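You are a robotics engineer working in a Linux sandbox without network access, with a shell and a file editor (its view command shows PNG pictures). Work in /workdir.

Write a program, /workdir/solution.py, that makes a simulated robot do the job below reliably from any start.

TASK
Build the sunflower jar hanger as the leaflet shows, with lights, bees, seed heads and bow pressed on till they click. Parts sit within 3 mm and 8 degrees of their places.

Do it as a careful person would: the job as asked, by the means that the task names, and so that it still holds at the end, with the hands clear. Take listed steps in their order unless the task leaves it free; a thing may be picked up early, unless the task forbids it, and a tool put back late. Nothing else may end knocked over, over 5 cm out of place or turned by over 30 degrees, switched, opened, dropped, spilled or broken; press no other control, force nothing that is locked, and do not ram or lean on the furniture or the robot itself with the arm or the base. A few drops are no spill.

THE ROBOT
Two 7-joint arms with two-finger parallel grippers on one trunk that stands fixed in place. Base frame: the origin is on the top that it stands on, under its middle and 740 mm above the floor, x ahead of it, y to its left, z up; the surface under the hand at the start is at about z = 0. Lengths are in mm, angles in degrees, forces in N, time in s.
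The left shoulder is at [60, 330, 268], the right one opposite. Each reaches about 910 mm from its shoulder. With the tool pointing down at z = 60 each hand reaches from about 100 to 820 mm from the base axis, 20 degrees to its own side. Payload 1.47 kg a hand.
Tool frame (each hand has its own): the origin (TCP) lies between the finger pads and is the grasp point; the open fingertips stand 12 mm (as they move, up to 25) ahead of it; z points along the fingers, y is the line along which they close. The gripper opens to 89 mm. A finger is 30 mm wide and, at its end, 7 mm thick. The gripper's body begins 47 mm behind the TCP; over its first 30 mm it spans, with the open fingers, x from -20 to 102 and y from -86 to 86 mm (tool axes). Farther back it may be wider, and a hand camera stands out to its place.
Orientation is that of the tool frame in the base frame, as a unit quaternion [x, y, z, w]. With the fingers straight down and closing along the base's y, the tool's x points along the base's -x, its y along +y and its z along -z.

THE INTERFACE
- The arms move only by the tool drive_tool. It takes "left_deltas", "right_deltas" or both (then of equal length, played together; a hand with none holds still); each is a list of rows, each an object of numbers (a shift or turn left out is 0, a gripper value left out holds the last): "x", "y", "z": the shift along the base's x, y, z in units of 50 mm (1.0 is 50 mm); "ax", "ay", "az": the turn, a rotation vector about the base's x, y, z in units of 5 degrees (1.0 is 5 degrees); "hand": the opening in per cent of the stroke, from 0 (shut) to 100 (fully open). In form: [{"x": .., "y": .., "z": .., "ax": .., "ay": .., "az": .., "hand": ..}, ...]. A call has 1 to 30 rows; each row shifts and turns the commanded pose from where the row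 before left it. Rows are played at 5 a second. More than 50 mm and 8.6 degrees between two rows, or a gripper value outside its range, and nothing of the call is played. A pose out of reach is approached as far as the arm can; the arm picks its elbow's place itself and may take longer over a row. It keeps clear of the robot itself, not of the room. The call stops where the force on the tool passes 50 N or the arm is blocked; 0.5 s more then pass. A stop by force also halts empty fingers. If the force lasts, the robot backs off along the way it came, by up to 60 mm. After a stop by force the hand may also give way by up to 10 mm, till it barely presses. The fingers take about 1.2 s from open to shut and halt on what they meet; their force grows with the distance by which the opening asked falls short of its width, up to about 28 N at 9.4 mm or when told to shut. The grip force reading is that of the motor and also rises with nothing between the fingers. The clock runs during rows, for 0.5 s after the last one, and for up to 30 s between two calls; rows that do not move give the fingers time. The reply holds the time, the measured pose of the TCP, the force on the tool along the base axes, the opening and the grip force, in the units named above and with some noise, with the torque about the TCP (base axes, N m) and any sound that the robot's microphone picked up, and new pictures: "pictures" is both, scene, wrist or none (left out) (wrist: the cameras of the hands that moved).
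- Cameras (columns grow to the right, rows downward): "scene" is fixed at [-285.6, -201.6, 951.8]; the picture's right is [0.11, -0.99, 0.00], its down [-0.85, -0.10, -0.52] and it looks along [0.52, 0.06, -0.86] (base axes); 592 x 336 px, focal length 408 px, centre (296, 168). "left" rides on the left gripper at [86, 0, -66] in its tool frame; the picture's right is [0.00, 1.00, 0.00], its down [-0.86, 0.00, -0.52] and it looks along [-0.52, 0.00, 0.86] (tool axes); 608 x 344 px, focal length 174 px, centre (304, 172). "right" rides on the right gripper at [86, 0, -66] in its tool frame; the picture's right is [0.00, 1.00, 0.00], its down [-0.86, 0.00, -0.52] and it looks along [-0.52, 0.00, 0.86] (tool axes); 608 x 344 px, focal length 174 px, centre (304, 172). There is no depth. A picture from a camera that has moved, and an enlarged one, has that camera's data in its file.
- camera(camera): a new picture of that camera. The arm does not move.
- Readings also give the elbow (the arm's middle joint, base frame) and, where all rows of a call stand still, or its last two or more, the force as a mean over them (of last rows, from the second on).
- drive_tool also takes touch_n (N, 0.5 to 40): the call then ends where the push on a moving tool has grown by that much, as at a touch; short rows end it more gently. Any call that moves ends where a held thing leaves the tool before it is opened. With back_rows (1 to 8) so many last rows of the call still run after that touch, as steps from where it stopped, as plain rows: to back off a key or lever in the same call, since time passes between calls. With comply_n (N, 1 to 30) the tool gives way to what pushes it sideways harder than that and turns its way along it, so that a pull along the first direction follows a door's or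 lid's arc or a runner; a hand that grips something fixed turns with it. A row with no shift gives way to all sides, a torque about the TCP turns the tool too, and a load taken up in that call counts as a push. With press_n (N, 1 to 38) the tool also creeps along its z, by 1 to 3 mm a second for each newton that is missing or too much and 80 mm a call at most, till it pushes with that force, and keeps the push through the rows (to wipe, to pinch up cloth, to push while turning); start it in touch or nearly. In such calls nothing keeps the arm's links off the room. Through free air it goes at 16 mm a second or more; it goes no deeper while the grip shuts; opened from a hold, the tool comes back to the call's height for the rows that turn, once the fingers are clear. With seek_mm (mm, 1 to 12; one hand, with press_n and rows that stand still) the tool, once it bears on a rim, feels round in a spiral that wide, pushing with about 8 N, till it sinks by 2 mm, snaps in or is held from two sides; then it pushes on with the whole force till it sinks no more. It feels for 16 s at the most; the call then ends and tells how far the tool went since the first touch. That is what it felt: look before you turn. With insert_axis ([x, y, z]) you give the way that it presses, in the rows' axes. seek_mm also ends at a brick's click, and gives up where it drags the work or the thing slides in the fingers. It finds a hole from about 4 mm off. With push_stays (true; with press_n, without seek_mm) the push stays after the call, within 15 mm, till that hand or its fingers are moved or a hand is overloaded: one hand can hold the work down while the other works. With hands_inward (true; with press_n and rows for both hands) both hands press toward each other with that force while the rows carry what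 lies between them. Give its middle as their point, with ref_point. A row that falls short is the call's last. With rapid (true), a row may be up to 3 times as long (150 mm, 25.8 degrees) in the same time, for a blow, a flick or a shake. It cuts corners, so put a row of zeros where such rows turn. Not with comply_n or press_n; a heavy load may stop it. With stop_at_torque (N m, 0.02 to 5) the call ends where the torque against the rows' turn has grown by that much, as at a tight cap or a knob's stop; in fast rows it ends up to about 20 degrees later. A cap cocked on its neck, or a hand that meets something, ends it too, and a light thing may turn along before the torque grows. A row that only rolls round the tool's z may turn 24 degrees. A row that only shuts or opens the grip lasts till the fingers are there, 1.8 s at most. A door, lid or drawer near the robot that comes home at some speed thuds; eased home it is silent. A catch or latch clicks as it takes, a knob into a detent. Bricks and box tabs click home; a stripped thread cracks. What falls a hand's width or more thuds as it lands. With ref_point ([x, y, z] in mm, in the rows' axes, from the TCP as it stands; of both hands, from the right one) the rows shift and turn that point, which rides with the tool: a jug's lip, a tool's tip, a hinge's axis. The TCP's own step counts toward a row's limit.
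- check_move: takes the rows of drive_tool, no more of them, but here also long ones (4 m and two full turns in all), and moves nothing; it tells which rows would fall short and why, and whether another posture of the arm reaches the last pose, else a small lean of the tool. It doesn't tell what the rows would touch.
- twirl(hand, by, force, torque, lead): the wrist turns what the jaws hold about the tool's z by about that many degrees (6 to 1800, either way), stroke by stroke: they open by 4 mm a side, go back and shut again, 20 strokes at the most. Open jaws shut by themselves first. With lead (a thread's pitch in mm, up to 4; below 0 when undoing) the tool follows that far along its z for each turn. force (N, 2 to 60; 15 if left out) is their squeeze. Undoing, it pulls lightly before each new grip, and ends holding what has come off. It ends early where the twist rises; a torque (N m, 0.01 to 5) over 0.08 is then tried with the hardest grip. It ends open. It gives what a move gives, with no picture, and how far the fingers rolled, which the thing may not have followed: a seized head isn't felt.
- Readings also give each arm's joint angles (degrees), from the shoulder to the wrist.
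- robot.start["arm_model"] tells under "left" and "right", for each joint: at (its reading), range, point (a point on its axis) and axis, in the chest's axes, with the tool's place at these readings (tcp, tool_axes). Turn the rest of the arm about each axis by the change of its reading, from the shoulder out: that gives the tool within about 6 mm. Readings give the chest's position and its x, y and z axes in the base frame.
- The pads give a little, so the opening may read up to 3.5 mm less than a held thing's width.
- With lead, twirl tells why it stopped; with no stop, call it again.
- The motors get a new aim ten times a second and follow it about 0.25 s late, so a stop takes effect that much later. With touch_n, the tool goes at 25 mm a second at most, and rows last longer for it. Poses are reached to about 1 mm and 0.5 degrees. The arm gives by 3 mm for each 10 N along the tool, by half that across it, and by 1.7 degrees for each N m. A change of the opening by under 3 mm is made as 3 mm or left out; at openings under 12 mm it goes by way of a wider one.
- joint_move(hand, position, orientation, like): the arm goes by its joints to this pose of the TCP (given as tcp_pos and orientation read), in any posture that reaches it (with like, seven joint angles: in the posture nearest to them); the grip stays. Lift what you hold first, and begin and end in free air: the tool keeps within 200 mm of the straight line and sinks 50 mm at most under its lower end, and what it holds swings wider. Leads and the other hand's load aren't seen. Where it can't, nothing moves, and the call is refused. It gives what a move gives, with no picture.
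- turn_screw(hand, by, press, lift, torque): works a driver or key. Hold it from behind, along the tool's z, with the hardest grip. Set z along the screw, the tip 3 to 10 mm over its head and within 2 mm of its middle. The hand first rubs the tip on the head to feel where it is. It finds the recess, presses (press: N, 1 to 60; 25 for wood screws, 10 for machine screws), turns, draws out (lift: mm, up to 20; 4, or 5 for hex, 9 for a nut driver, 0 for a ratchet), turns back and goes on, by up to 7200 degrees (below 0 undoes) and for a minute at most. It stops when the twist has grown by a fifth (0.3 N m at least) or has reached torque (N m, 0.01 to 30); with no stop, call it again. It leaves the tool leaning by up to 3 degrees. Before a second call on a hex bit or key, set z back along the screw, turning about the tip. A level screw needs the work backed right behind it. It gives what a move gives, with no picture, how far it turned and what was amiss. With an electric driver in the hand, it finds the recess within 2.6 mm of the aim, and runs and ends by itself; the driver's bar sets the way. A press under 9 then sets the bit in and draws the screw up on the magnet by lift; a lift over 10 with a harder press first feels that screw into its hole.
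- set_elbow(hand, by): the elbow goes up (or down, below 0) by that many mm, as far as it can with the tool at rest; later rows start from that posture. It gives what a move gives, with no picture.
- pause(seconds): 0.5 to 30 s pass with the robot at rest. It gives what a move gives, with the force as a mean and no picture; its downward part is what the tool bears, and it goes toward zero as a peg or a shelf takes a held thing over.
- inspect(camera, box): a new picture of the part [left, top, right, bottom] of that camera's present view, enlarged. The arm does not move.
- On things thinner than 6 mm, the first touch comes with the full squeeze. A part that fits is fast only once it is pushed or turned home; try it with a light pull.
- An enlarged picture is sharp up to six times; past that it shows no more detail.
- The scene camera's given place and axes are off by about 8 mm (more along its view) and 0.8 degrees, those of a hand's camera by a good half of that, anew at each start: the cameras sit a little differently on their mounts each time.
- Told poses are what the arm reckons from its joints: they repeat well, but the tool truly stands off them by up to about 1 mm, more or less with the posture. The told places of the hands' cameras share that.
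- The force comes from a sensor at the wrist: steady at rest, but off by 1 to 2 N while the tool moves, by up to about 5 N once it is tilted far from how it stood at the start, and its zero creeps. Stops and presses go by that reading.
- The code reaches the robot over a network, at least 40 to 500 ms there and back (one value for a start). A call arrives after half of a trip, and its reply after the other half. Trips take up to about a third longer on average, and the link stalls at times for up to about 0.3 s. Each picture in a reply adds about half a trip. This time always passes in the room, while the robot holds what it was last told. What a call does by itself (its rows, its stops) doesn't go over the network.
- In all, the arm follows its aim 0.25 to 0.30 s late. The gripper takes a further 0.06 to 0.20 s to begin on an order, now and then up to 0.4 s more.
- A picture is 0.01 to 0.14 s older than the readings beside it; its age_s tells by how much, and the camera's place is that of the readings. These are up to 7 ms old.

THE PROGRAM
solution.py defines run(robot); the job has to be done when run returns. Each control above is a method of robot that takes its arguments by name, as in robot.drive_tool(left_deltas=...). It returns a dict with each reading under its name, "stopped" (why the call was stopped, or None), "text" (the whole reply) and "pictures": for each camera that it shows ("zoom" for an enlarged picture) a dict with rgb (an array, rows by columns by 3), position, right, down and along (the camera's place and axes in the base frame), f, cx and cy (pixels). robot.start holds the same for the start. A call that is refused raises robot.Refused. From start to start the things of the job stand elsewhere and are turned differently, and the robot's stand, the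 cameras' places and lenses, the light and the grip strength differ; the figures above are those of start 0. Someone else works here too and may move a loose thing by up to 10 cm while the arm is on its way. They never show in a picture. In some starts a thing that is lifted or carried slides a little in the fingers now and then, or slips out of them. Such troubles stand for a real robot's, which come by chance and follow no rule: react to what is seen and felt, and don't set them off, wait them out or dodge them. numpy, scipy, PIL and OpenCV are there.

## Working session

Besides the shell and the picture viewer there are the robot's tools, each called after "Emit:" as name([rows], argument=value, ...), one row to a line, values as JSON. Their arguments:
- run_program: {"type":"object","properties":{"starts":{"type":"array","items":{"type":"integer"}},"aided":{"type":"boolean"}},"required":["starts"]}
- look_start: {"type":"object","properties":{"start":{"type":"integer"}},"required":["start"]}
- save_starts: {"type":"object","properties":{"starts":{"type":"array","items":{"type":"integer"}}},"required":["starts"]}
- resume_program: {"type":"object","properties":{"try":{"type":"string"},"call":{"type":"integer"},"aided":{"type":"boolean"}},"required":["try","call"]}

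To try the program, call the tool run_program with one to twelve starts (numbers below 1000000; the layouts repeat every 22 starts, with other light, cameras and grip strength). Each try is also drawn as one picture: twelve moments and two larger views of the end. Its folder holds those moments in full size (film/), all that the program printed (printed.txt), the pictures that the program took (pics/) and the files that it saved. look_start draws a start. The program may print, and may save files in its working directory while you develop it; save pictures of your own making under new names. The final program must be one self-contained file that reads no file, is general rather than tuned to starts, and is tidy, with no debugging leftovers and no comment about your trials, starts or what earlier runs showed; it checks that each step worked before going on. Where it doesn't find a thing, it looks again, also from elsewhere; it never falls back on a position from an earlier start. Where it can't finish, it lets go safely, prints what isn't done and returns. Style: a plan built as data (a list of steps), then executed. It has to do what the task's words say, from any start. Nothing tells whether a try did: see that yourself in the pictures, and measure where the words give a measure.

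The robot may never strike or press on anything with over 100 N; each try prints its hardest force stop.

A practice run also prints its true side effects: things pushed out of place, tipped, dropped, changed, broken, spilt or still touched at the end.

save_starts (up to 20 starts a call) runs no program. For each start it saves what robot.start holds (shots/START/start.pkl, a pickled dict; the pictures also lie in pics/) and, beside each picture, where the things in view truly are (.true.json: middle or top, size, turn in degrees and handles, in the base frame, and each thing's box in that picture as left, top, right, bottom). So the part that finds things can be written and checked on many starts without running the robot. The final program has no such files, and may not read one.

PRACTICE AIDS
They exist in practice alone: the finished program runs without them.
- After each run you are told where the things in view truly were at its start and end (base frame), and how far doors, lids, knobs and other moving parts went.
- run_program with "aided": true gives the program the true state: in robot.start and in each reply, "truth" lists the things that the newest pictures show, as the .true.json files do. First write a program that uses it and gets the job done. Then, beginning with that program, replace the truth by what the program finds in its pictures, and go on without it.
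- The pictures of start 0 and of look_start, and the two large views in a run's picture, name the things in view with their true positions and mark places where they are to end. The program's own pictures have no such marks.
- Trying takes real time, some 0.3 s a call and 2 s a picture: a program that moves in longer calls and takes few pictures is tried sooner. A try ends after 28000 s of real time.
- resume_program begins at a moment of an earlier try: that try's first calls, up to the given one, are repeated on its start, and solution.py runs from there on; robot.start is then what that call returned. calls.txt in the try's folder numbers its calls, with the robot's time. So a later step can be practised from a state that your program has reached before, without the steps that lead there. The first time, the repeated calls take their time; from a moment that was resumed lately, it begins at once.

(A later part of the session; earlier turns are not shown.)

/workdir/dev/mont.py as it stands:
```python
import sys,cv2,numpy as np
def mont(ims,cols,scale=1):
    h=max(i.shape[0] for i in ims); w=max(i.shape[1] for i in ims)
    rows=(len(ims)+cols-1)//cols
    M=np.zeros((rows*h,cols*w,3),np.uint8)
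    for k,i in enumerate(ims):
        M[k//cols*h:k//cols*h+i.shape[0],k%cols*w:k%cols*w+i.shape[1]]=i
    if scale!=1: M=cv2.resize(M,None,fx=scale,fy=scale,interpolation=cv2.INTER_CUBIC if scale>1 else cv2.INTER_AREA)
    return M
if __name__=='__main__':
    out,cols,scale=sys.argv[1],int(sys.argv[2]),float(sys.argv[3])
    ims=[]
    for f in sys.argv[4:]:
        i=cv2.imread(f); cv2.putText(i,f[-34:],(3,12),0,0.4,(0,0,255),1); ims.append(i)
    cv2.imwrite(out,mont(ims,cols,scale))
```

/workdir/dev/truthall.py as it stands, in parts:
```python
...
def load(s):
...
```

View /workdir/v/a.png

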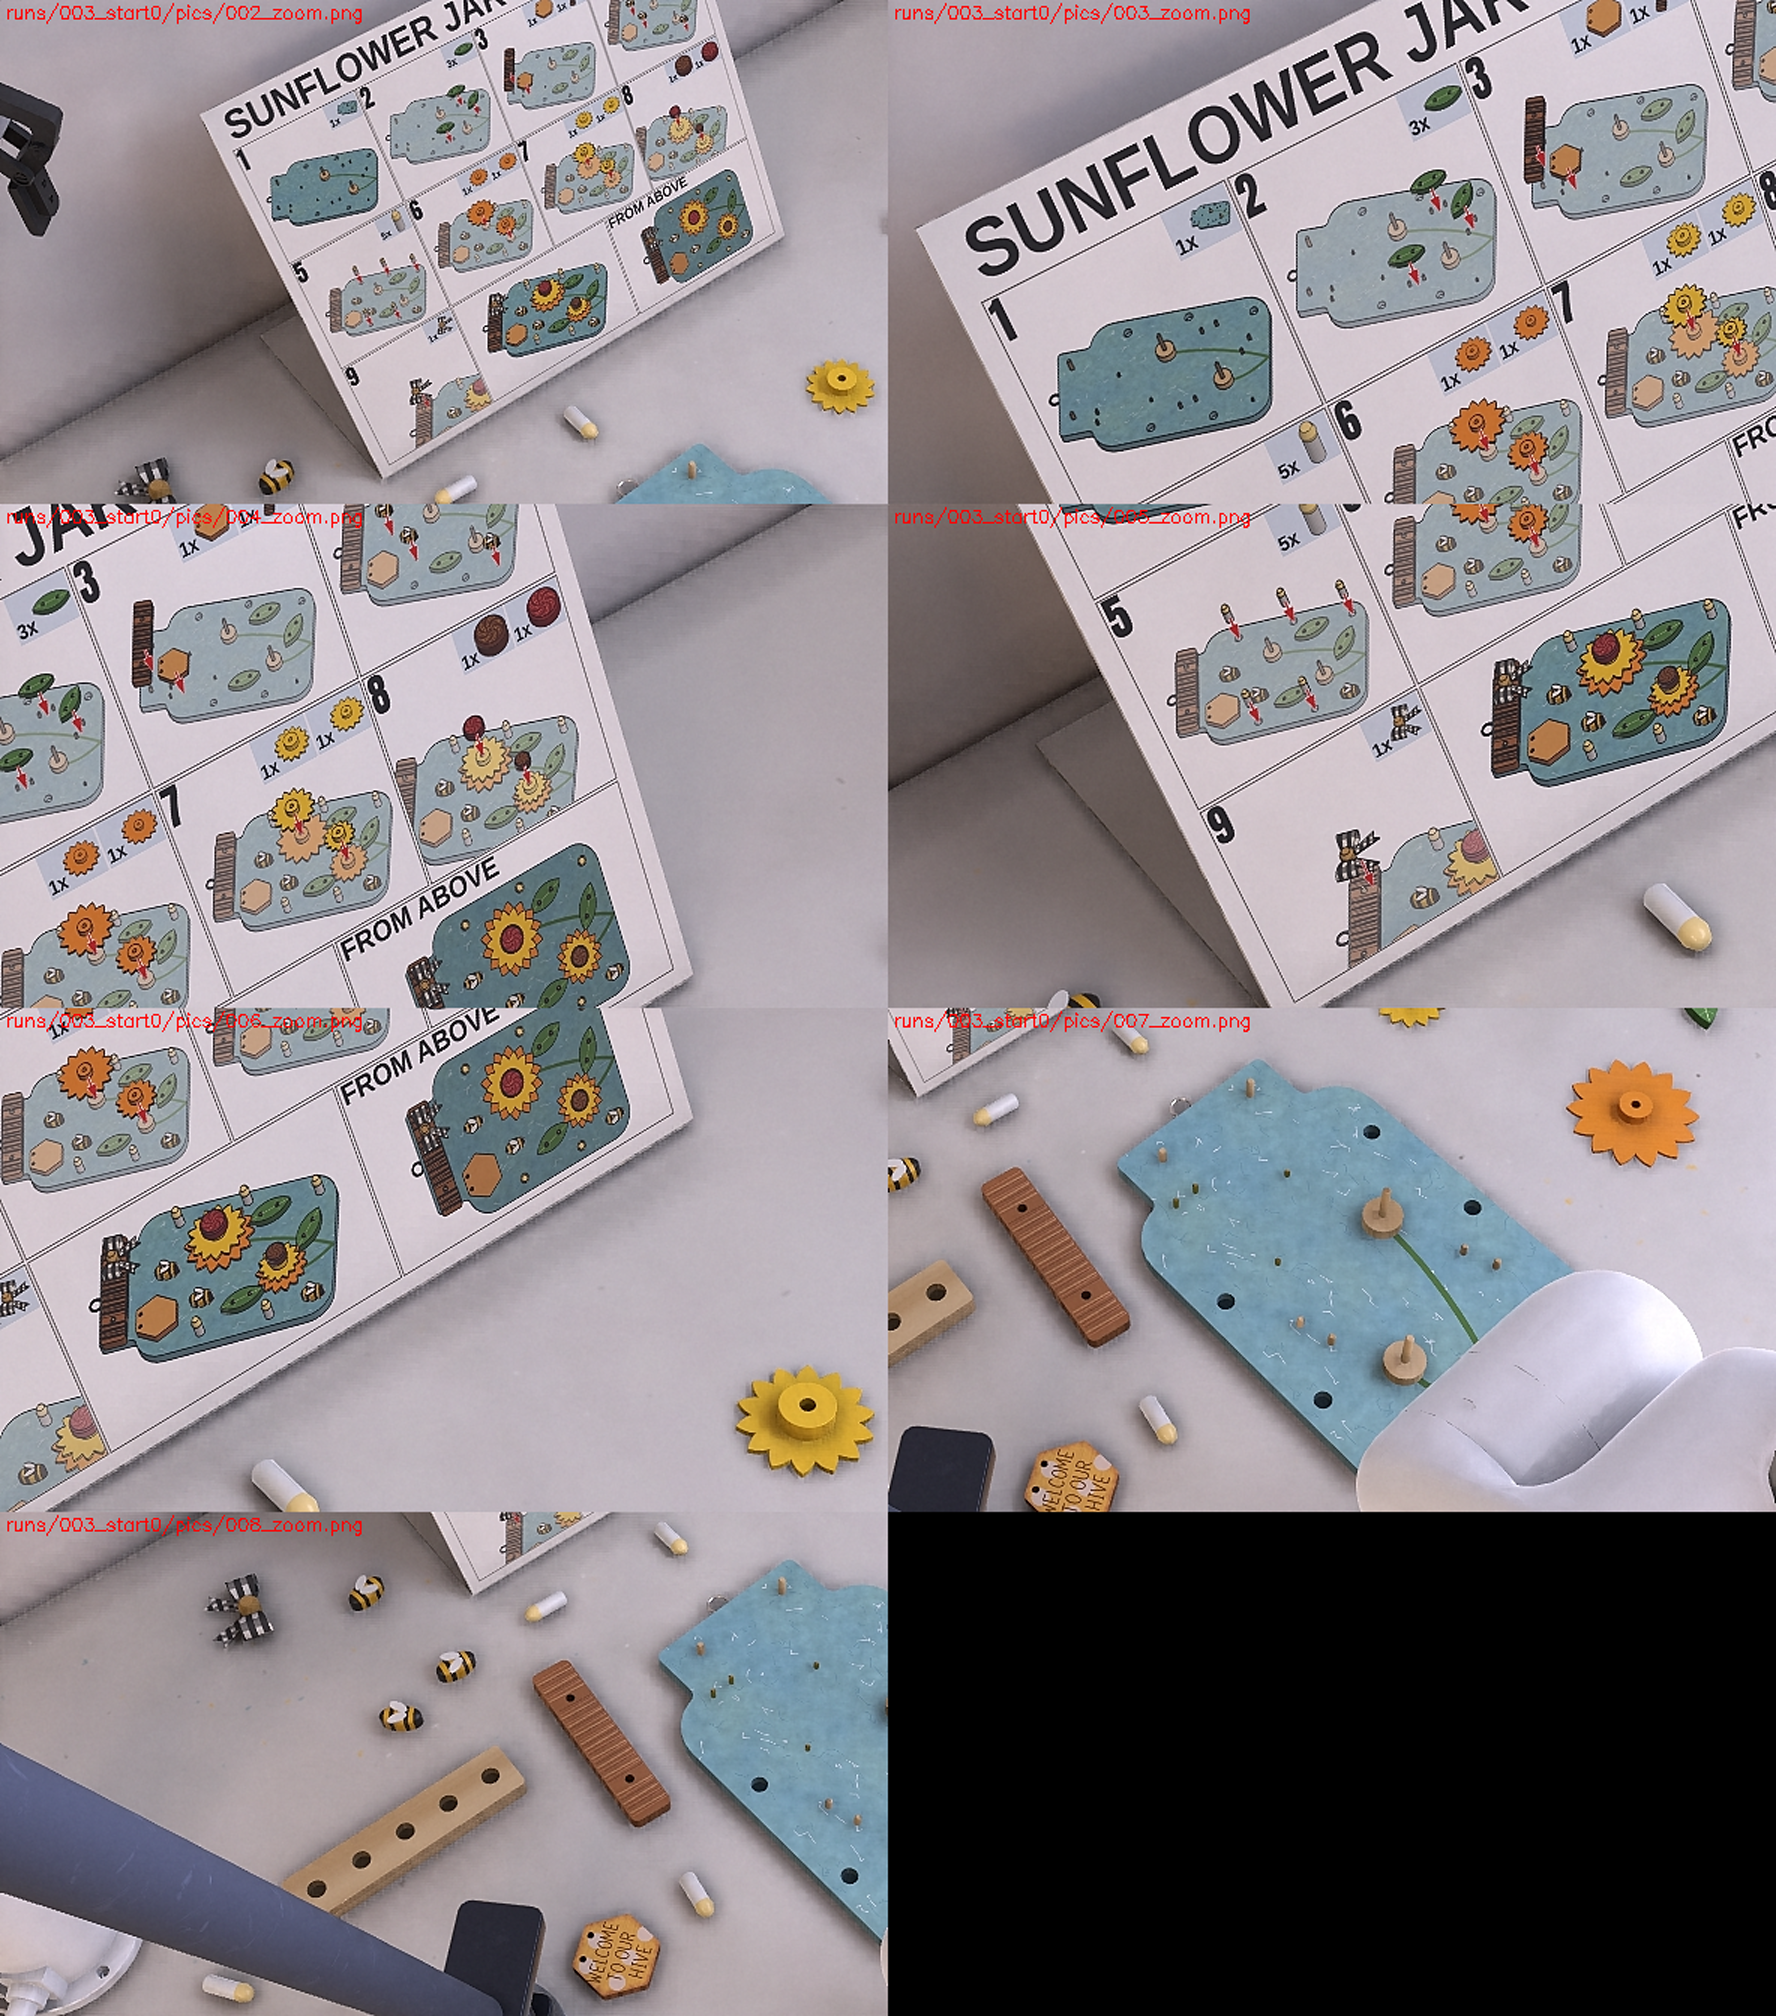

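View /workdir/runs/003_start0/film.png

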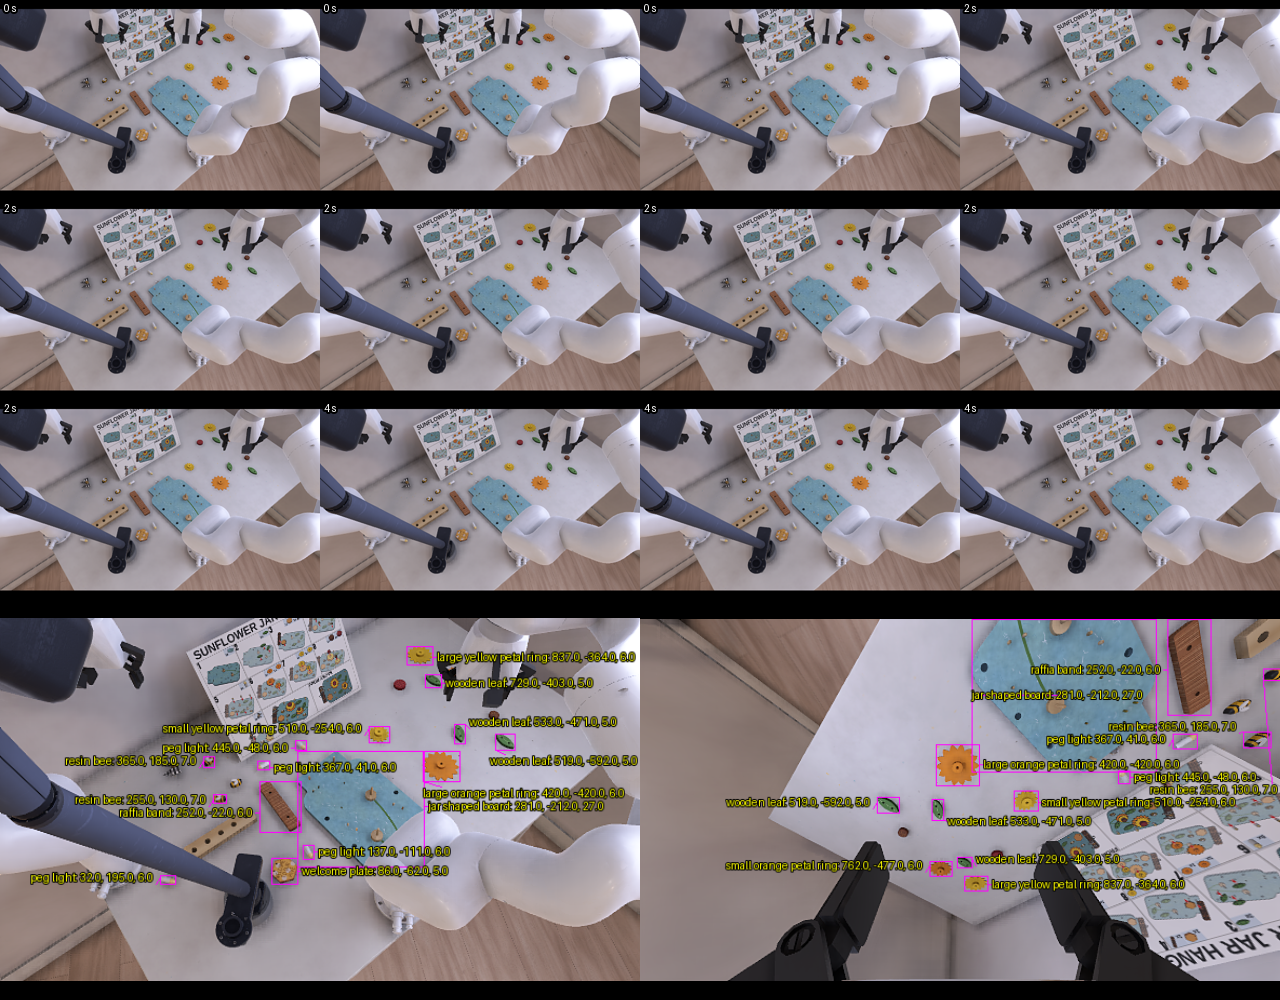

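```bash
cd /workdir; cat > dev/base.py <<'E'
import numpy as np, cv2, pickle, os, time
from scipy.spatial.transform import Rotation as Rot
def down(yaw, tilt=0.0):
    """tool orientation: yaw = direction in which the camera looks; tilt>0: fingers lean toward that direction"""
    return (Rot.from_euler('z',yaw,degrees=True)*Rot.from_euler('y',180-tilt,degrees=True)).as_matrix()
def ray(p,u,v):
    return p['along']+p['right']*(u-p['cx'])/p['f']+p['down']*(v-p['cy'])/p['f']
def hit(p,u,v,z=0):
    d=ray(p,u,v); return p['position']+d*(z-p['position'][2])/d[2]
def proj(p,X):
    d=np.asarray(X,float)-p['position']; w=d@p['along']
    return np.stack([p['cx']+p['f']*(d@p['right'])/w,p['cy']+p['f']*(d@p['down'])/w],-1)
class Bot:
    def __init__(s,robot):
        s.r=robot; s.last=robot.start; s.log=[]
    def pose(s,h):
        return np.array(s.last[h+'_tcp_pos'],float),Rot.from_quat(s.last[h+'_orientation']).as_matrix()
    def call(s,name,**k):
        t=time.time(); r=getattr(s.r,name)(**k)
        if 'left_tcp_pos' in r: s.last=r
        s.dt=time.time()-t
        return r
    def move(s,h,p,R=None,hand=None,step=40,astep=7,settle=1,**k):
        p0,R0=s.pose(h); p=np.array(p,float)
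        if R is None: R=R0
        w=Rot.from_matrix(R@R0.T).as_rotvec(degrees=True); d=p-p0
        n=int(max(1,np.ceil(np.linalg.norm(d)/step),np.ceil(np.linalg.norm(w)/astep)))
        row=dict(zip(['x','y','z','ax','ay','az'],map(float,np.r_[d/n/50,w/n/5])))
        if hand is not None: row['hand']=hand
        rows=[row]*n+[{}]*settle
        for i in range(0,len(rows),30):
            r=s.call('drive_tool',**{h+'_deltas':rows[i:i+30]},**k)
            if r['stopped']: print('STOP',r['stopped']); break
        p1,R1=s.pose(h)
        print(h,'to',p.round(1),'err',(p1-p).round(1),Rot.from_matrix(R1@R.T).as_rotvec(degrees=True).round(2),'q',s.last[h+'_joint angles'],'t',s.last['t'],'real %.1f'%s.dt)
        return r
    def snap(s,cam,box=None,tag=''):
        r=s.call('camera',camera=cam) if box is None else s.call('inspect',camera=cam,box=[int(b) for b in box])
        p=dict(r['pictures'][cam if box is None else 'zoom']); p['cam']=cam; p['tag']=tag; p['box']=box
        p['read']={k:v for k,v in s.last.items() if k not in('pictures','text','truth','arm_model')}
        p['truth']=r.get('truth')
        s.log.append(p); return p
    def zoom(s,cam,ref,X,mag,tag=''):
        u,v=proj(ref,X); H,W=ref['rgb'].shape[:2]; w,h=W/mag,H/mag
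        l=np.clip(u-w/2,0,W-w); t=np.clip(v-h/2,0,H-h)
        return s.snap(cam,[round(l),round(t),round(l+w),round(t+h)],tag)
    def save(s,name='log.pkl'):
        pickle.dump(s.log,open(name,'wb'))
E
python3 - <<'E'
import sys; sys.path.insert(0,'/workdir/dev')
from base import *
s=pickle.load(open('/workdir/shots/0/start.pkl','rb'))
p=s['pictures']['scene']
for uv in [(223,132),(333,66),(160,138),(218,152),(203,166),(228,183),(179,215),(230,270),(370,62),(457,90)]: print(uv,hit(p,*uv).round())
E
cat > solution.py <<'E'
import sys,os; sys.path.insert(0,'/workdir/dev')
from base import *
def run(robot):
    b=Bot(robot); print(os.getcwd())
    # leaflet
    c=np.array([585.,60,110])
    R=down(45,25)
    ax=R@np.array([-0.516,0,0.857])
    b.move('right',[380,-400,300])
    cam=c-ax*300
    b.move('left',cam-R@np.array([86,0,-66]),R)
    ref=b.snap('left')
    print(b.dt)
    for j in range(3):
      for i in range(4):
        b.snap('left',[130+i*85,20+j*70,130+i*85+130,20+j*70+74]); print(b.dt)
    b.save()
E
```

```text
(223, 132) [384.  86.   0.]
(333, 66) [ 682. -211.    0.]
(160, 138) [343. 260.   0.]
(218, 152) [315.  86.   0.]
(203, 166) [265. 117.   0.]
(228, 183) [221.  39.   0.]
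(179, 215) [115. 144.   0.]
(230, 270) [-11. -13.   0.]
(370, 62) [ 713. -329.    0.]
(457, 90) [ 623. -597.   -0.]
```

```bash
cd /workdir; cat > solution.py <<'E'
import sys,os; sys.path.insert(0,'/workdir/dev')
from base import *
def run(robot):
    b=Bot(robot); print(os.getcwd())
    c=np.array([575.,-20,150])
    R=down(45,25)
    ax=R@np.array([-0.516,0,0.857])
    b.move('left',[300,300,300])
    cam=c-ax*270
    b.move('right',cam-R@np.array([86,0,-66]),R)
    ref=b.snap('right')
    print(b.dt)
    for j in range(3):
      for i in range(3):
        b.snap('right',[165+i*85,75+j*60,165+i*85+120,75+j*60+68]); print(b.dt)
    b.save()
E
```

```text
(no output)
```

Emit:
run_program(starts=[0])

```text
start 0: the program ran to its end; ended at 7 s after 12 calls; force stops 0; side effects: none; picture: runs/004_start0/film.png
truly, at the start (base frame, mm): jar shaped board middle [281.0, -212.0, 27.0], turned -131.0 degrees; wooden leaf middle [533.0, -471.0, 5.0], turned -169.0 degrees; wooden leaf middle [519.0, -592.0, 5.0], turned 46.0 degrees; wooden leaf middle [729.0, -403.0, 5.0], turned 49.0 degrees; large orange petal ring middle [420.0, -420.0, 6.0], turned 91.0 degrees; large yellow petal ring middle [837.0, -364.0, 6.0], turned 106.0 degrees; small orange petal ring middle [762.0, -477.0, 6.0], turned -149.0 degrees; small yellow petal ring middle [510.0, -254.0, 6.0], turned -154.0 degrees; raffia band middle [252.0, -22.0, 6.0], turned -49.0 degrees; welcome plate middle [86.0, -62.0, 5.0], turned -7.0 degrees; peg light middle [137.0, -111.0, 6.0], turned 123.0 degrees; peg light middle [32.0, 195.0, 6.0], turned 167.0 degrees; peg light middle [367.0, 41.0, 6.0], turned 39.0 degrees; peg light middle [445.0, -48.0, 6.0], turned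 132.0 degrees; resin bee middle [255.0, 130.0, 7.0], turned -83.0 degrees; resin bee middle [365.0, 185.0, 7.0], turned 146.0 degrees
truly, at the end (base frame, mm): jar shaped board middle [281.0, -212.0, 27.0], turned -131.0 degrees; wooden leaf middle [533.0, -471.0, 5.0], turned -169.0 degrees; wooden leaf middle [519.0, -592.0, 5.0], turned 46.0 degrees; wooden leaf middle [729.0, -403.0, 5.0], turned 49.0 degrees; large orange petal ring middle [420.0, -420.0, 6.0], turned 91.0 degrees; large yellow petal ring middle [837.0, -364.0, 6.0], turned 106.0 degrees; small orange petal ring middle [762.0, -477.0, 6.0], turned -149.0 degrees; small yellow petal ring middle [510.0, -254.0, 6.0], turned -154.0 degrees; raffia band middle [252.0, -22.0, 6.0], turned -49.0 degrees; welcome plate middle [86.0, -62.0, 5.0], turned -7.0 degrees; peg light middle [137.0, -111.0, 6.0], turned 123.0 degrees; peg light middle [32.0, 195.0, 6.0], turned 167.0 degrees; peg light middle [367.0, 41.0, 6.0], turned 39.0 degrees; peg light middle [445.0, -48.0, 6.0], turned 132.0 degrees; resin bee middle [255.0, 130.0, 7.0], turned -83.0 degrees; resin bee middle [365.0, 185.0, 7.0], turned 146.0 degrees
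/workdir/runs/004_start0
left to [300. 300. 300.] err [-0.8  0.6 -1. ] [-0.11  0.    0.  ] q [41.8, -53.4, -22.1, 143.0, -17.5, 88.3, -151.3] t 2.0 real 1.1
right to [ 491.4 -103.6  277.4] err [0.1 0.3 0.1] [-0.11  0.07 -0.07] q [94.5, -32.3, -61.9, 130.4, -32.5, 44.3, -175.1] t 4.5 real 1.2
0.3741121292114258
0.3546760082244873
0.32591891288757324
0.3703494071960449
0.32924509048461914
0.30907344818115234
0.29815244674682617
0.3106675148010254
0.30002260208129883
0.31182384490966797
```

```bash
cd /workdir; ls runs/004_start0/pics | tr '\n' ' '; python3 dev/mont.py v/a.png 3 1 runs/004_start0/pics/*zoom*.png runs/004_start0/pics/001_right.png
```

```text
000_left.json 000_left.png 000_right.json 000_right.png 000_scene.json 000_scene.png 003_right.json 003_right.png 004_zoom.json 004_zoom.png 005_zoom.json 005_zoom.png 007_zoom.json 007_zoom.png 008_zoom.json 008_zoom.png 009_zoom.json 009_zoom.png 010_zoom.json 010_zoom.png 011_zoom.json 011_zoom.png 012_zoom.json 012_zoom.png 013_zoom.json 013_zoom.png [ WARN:0@0.068] global loadsave.cpp:275 findDecoder imread_('runs/004_start0/pics/001_right.png'): can't open/read file: check file path/integrity
Traceback (most recent call last):
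  File "/workdir/dev/mont.py", line 15, in <module>
    cv2.imwrite(out,mont(ims,cols,scale))
                    ~~~~^^^^^^^^^^^^^^^^
  File "/workdir/dev/mont.py", line 3, in mont
    h=max(i.shape[0] for i in ims); w=max(i.shape[1] for i in ims)
  File "/workdir/dev/mont.py", line 3, in <genexpr>
    h=max(i.shape[0] for i in ims); w=max(i.shape[1] for i in ims)
          ^^^^^^^
AttributeError: 'NoneType' object has no attribute 'shape'
```

View /workdir/v/a.png

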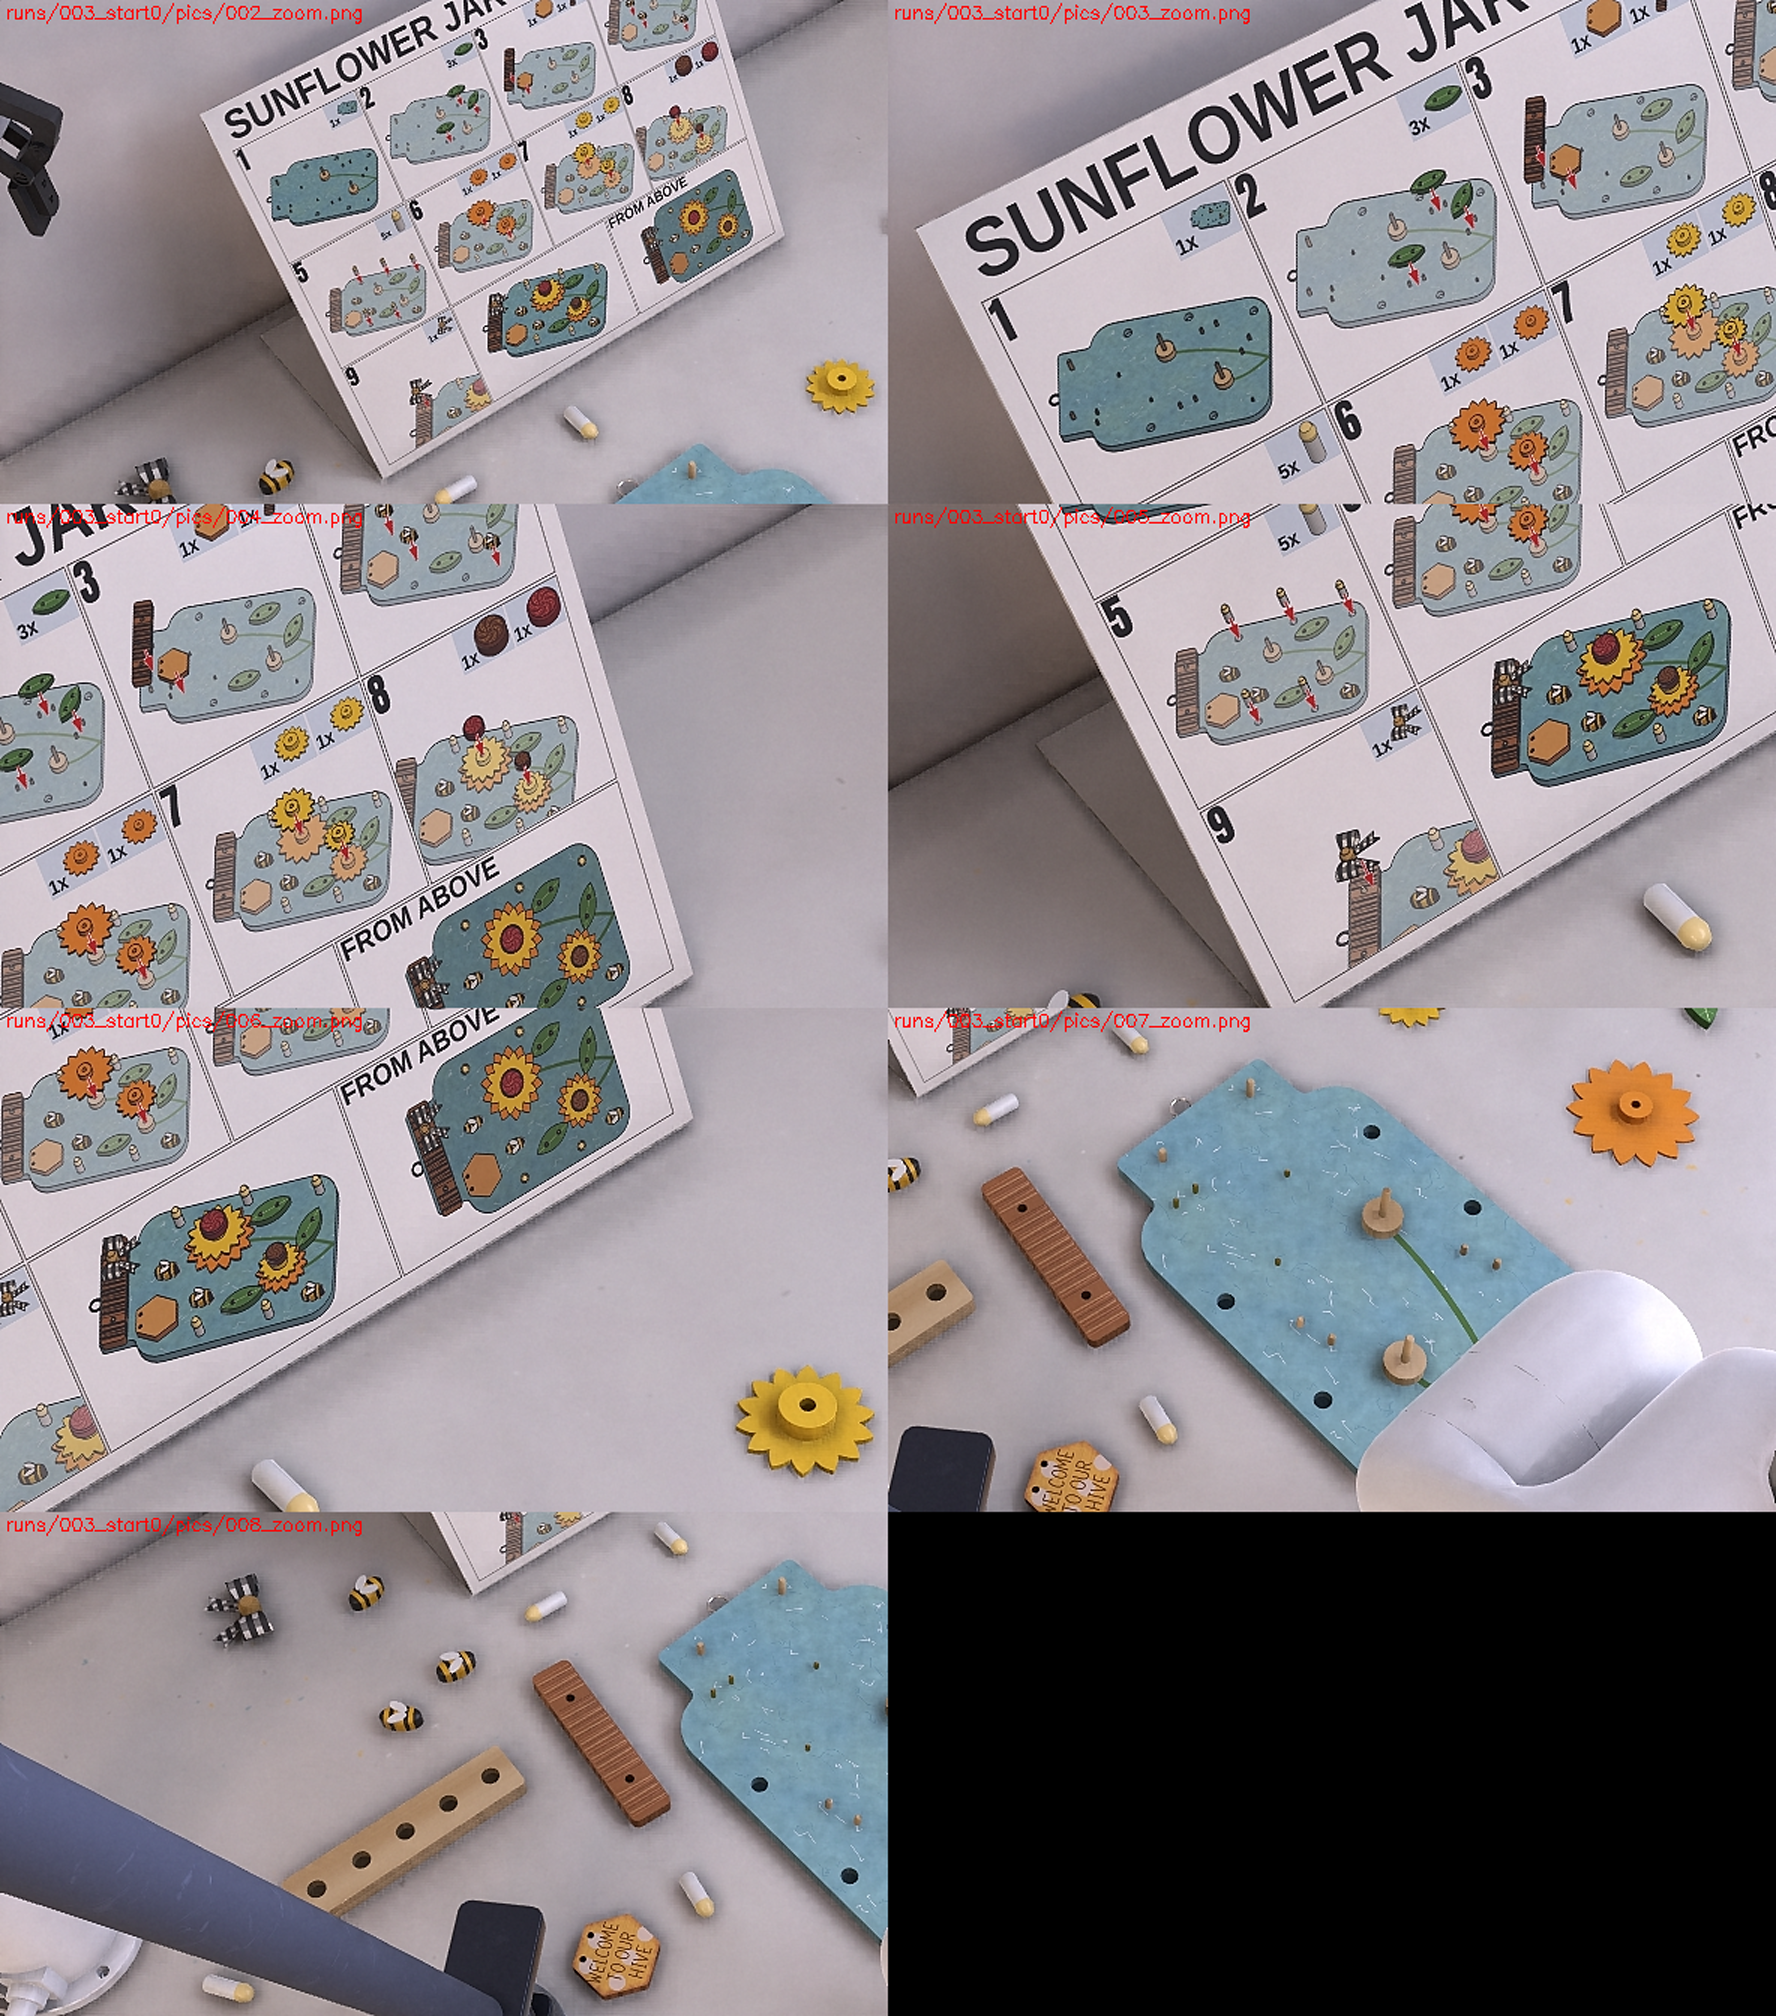

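```bash
cd /workdir; python3 - <<'E'
import sys; sys.path.insert(0,'/workdir/dev')
from base import *
L=pickle.load(open('runs/004_start0/log.pkl','rb'))
ref=L[0]
S=5
M=cv2.resize(ref['rgb'],None,fx=S,fy=S,interpolation=cv2.INTER_CUBIC)
for p in L[1:]:
    print(p['box'],p['f'],p['cx'],p['cy'],p['rgb'].shape,np.abs(p['along']-ref['along']).max())
    k=ref['f']*S/p['f']
    A=np.array([[k,0,ref['cx']*S-k*p['cx']],[0,k,ref['cy']*S-k*p['cy']]])
    w=cv2.warpAffine(p['rgb'],A,M.shape[1::-1]); m=cv2.warpAffine(np.ones(p['rgb'].shape[:2],np.uint8),A,M.shape[1::-1],flags=cv2.INTER_NEAREST)
    m=cv2.erode(m,np.ones((5,5)))>0
    M[m]=w[m]
cv2.imwrite('v/leaflet_full.png',M[::-1,::-1,::-1])
cv2.imwrite('v/a.png',M[::-1,::-1,::-1][250:1450,700:2350])
E
```

```text
[165, 75, 285, 143] 881.1 703.6 490.7 (344, 608, 3) 0.000300000000000078
[250, 75, 370, 143] 881.1 273.6 490.7 (344, 608, 3) 0.000300000000000078
[335, 75, 455, 143] 881.1 -156.4 490.7 (344, 608, 3) 0.000300000000000078
[165, 135, 285, 203] 881.1 703.6 187.2 (344, 608, 3) 0.000300000000000078
[250, 135, 370, 203] 881.1 273.6 187.2 (344, 608, 3) 0.00039999999999995595
[335, 135, 455, 203] 881.1 -156.4 187.2 (344, 608, 3) 0.000300000000000078
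[165, 195, 285, 263] 881.1 703.6 -116.4 (344, 608, 3) 0.000300000000000078
[250, 195, 370, 263] 881.1 273.6 -116.4 (344, 608, 3) 0.000300000000000078
[335, 195, 455, 263] 881.1 -156.4 -116.4 (344, 608, 3) 0.000300000000000078
```

View /workdir/v/a.png

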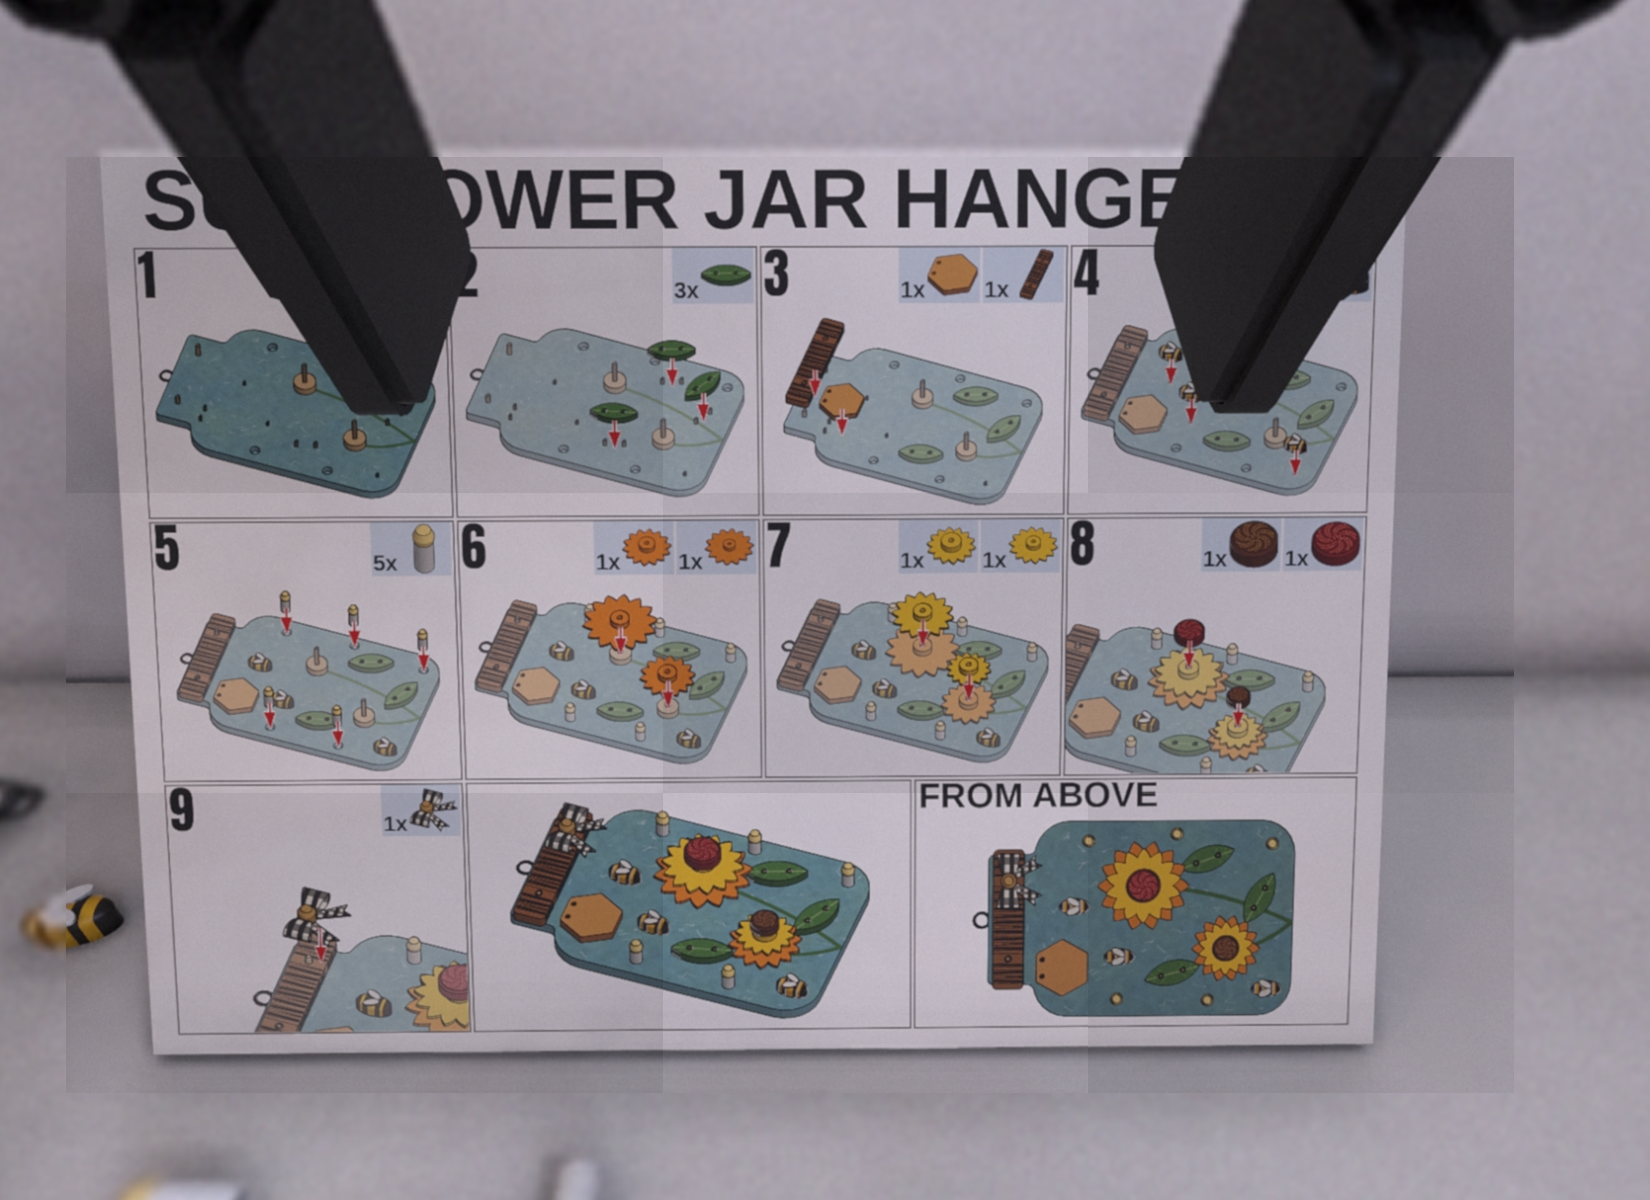

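```bash
cd /workdir; cat >> dev/base.py <<'E'
CAM=np.array([86.,0,-66]); AX=np.array([-0.516,0,0.8566])
def view_pose(target,dist,yaw,tilt):
    R=down(yaw,tilt); cam=np.array(target,float)-dist*(R@AX)
    return cam-R@CAM,R
E
cat > solution.py <<'E'
import sys,os; sys.path.insert(0,'/workdir/dev')
from base import *
def run(robot):
    b=Bot(robot)
    def look(h,X,dist,yaw,tilt,mags,tag):
        b.move(h,*view_pose(X,dist,yaw,tilt),settle=2)
        ref=b.snap(h,tag=tag)
        for m in mags: b.zoom(h,ref,X,m,tag)
        return ref
    b.move('left',[300,330,300])
    b.move('right',[480,-280,250],down(45,19))
    ref=look('right',[638,-136,45],185,45,19,[4,6],'panel')
    b.move('right',[420,-280,250],down(10,0))
    B=np.array([281,-212,15.]); ex=np.array([np.cos(np.radians(-131)),np.sin(np.radians(-131)),0]); ey=np.cross([0,0,1],ex)
    for yaw,tilt,dist,off in [(-41,-25,230,0),(-41,0,200,0),(0,0,200,0),(49,0,230,0),(0,-15,230,0),(-80,0,200,0),(-131,0,230,0),(-80,-20,260,0)]:
        ref=look('right',B,dist,yaw,tilt,[],'board')
        for i in (-115,0,115):
            for j in (-55,55): b.zoom('right',ref,B+ex*i+ey*j,3.5,'board')
    b.move('right',[420,-380,250],down(-30,0))
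    for n,X in [('leaf',[533,-471,6]),('lo',[420,-420,6]),('sy',[510,-254,6]),('red',[713,-329,6]),('brown',[623,-597,6]),('so',[762,-477,6])]:
        for yaw,tilt in [(-10,-20),(-10,10),(-60,0)]:
            look('right',X,170,yaw,tilt,[6],n)
        b.move('right',b.pose('right')[0]+[0,0,40])
    b.move('right',[400,-450,300],down(0,0))
    b.move('left',[280,150,250],down(-45,0))
    for n,X in [('band',[252,-22,8]),('plate',[86,-62,6]),('light',[137,-111,6]),('bee',[255,130,7]),('bow',[343,260,8])]:
        for yaw,tilt in [(-45,-20),(-45,10),(-100,0)]:
            look('left',X,170,yaw,tilt,[3] if n=='band' else [6],n)
        b.move('left',b.pose('left')[0]+[0,0,40])
    b.save()
E
```

```text
(no output)
```

Emit:
run_program(starts=[0], aided=true)

```text
start 0: the program ran to its end; ended at 156 s after 184 calls; force stops 0; side effects: pressed on wallx+ with the arm or base; picture: runs/005_start0/film.png
truly, at the start (base frame, mm): jar shaped board middle [281.0, -212.0, 27.0], turned -131.0 degrees; wooden leaf middle [533.0, -471.0, 5.0], turned -169.0 degrees; wooden leaf middle [519.0, -592.0, 5.0], turned 46.0 degrees; wooden leaf middle [729.0, -403.0, 5.0], turned 49.0 degrees; large orange petal ring middle [420.0, -420.0, 6.0], turned 91.0 degrees; large yellow petal ring middle [837.0, -364.0, 6.0], turned 106.0 degrees; small orange petal ring middle [762.0, -477.0, 6.0], turned -149.0 degrees; small yellow petal ring middle [510.0, -254.0, 6.0], turned -154.0 degrees; raffia band middle [252.0, -22.0, 6.0], turned -49.0 degrees; welcome plate middle [86.0, -62.0, 5.0], turned -7.0 degrees; peg light middle [137.0, -111.0, 6.0], turned 123.0 degrees; peg light middle [32.0, 195.0, 6.0], turned 167.0 degrees; peg light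 middle [367.0, 41.0, 6.0], turned 39.0 degrees; peg light middle [445.0, -48.0, 6.0], turned 132.0 degrees; resin bee middle [255.0, 130.0, 7.0], turned -83.0 degrees; resin bee middle [365.0, 185.0, 7.0], turned 146.0 degrees
truly, at the end (base frame, mm): jar shaped board middle [281.0, -212.0, 27.0], turned -131.0 degrees; wooden leaf middle [467.0, -520.0, 5.0], turned -170.0 degrees; wooden leaf middle [519.0, -592.0, 5.0], turned 46.0 degrees; wooden leaf middle [729.0, -403.0, 5.0], turned 49.0 degrees; large orange petal ring middle [420.0, -420.0, 6.0], turned 91.0 degrees; large yellow petal ring middle [837.0, -364.0, 6.0], turned 106.0 degrees; small orange petal ring middle [762.0, -477.0, 6.0], turned -149.0 degrees; small yellow petal ring middle [510.0, -254.0, 6.0], turned -154.0 degrees; raffia band middle [252.0, -22.0, 6.0], turned -49.0 degrees; welcome plate middle [86.0, -62.0, 5.0], turned -7.0 degrees; peg light middle [137.0, -111.0, 6.0], turned 123.0 degrees; peg light middle [-75.0, 36.0, 6.0], turned 163.0 degrees; peg light middle [32.0, 195.0, 6.0], turned 167.0 degrees; peg light middle [367.0, 41.0, 6.0], turned 39.0 degrees; peg light middle [445.0, -48.0, 6.0], turned 132.0 degrees; resin bee middle [255.0, 130.0, 7.0], turned -83.0 degrees
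 real 0.6
left to [ 155.1 -129.1   81.4] err [-52.7  53.4  35.4] [-16.24  -5.17 -42.36] q [175.5, -18.2, -90.6, 135.0, -21.7, 50.5, -167.8] t 133.6 real 0.7
left to [ 126.  -100.    84.1] err [-9.3 12.2 15.3] [  4.89   3.11 -18.46] q [175.2, -28.3, -91.7, 138.1, -44.0, 45.8, -128.5] t 135.8 real 1.0
left to [ 137.3 -109.3   85.6] err [-18.6  20.1  13.8] [-4.28 -0.86 33.34] q [175.3, -32.4, -91.4, 137.4, -48.2, 48.4, -129.0] t 137.2 real 0.5
left to [118.7 -89.2 139.4] err [ 0.2  0.3 -0.2] [0. 0. 0.] q [168.2, -33.2, -81.5, 135.6, -44.2, 54.6, -131.4] t 138.8 real 0.6
STOP stopped in row 6 (left hand): the arm was blocked (forearm on something outside); the commanded pose is now the measured one
left to [273.1 111.9  82.4] err [-75.  -96.3  28.2] [ -9.54  -6.93 -10.01] q [145.8, -37.9, -78.3, 142.5, -38.8, 62.1, -138.7] t 141.6 real 1.4
STOP stopped in row 2 (left hand): the arm was blocked (forearm on something outside); the commanded pose is now the measured one
left to [244.  141.   85.1] err [ -42.2 -113.2   23.4] [12.14 10.68 -9.69] q [140.4, -38.8, -74.9, 145.8, -41.3, 60.8, -137.6] t 143.2 real 0.6
STOP stopped in row 2 (left hand): the arm was blocked (forearm on something outside); the commanded pose is now the measured one
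left to [255.3 131.7  86.6] err [ -53.1 -104.1   22.4] [ 6.05  1.39 44.47] q [138.7, -35.9, -73.6, 146.2, -38.9, 58.9, -140.4] t 145.4 real 0.8
left to [202.2  27.6 149. ] err [ 0.5 -0.2  0.3] [-0.1   0.05  0.01] q [134.5, -39.0, -65.7, 143.4, -36.0, 66.5, -140.9] t 147.0 real 0.6
STOP stopped in row 2 (left hand): the arm was blocked (forearm on something outside); the commanded pose is now the measured one
left to [361.1 241.9  83.4] err [-157.3 -212.3   64.8] [-10.71  -8.89 -10.7 ] q [131.8, -36.2, -64.0, 143.9, -33.6, 64.8, -143.5] t 148.8 real 0.9
STOP stopped in row 2 (left hand): the arm was blocked (forearm on something outside); the commanded pose is now the measured one
left to [332.  271.   86.1] err [-121.1 -229.4   59.7] [ 11.77   9.31 -10.5 ] q [126.1, -36.0, -60.7, 146.3, -33.8, 63.4, -145.2] t 151.1 real 1.0
STOP stopped in row 2 (left hand): the arm was blocked (forearm on something outside); the commanded pose is now the measured one
left to [343.3 261.7  87.6] err [-124.1 -209.4   55.5] [ 5.01  0.23 41.51] q [121.4, -35.1, -58.4, 147.7, -33.2, 62.5, -150.6] t 154.1 real 1.4
left to [219.2  52.3 183.1] err [-0.4  0.4 -0.2] [-0.06 -0.09 -0.16] q [119.4, -38.5, -52.7, 144.1, -31.0, 70.1, -150.8] t 155.7 real 0.5
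```

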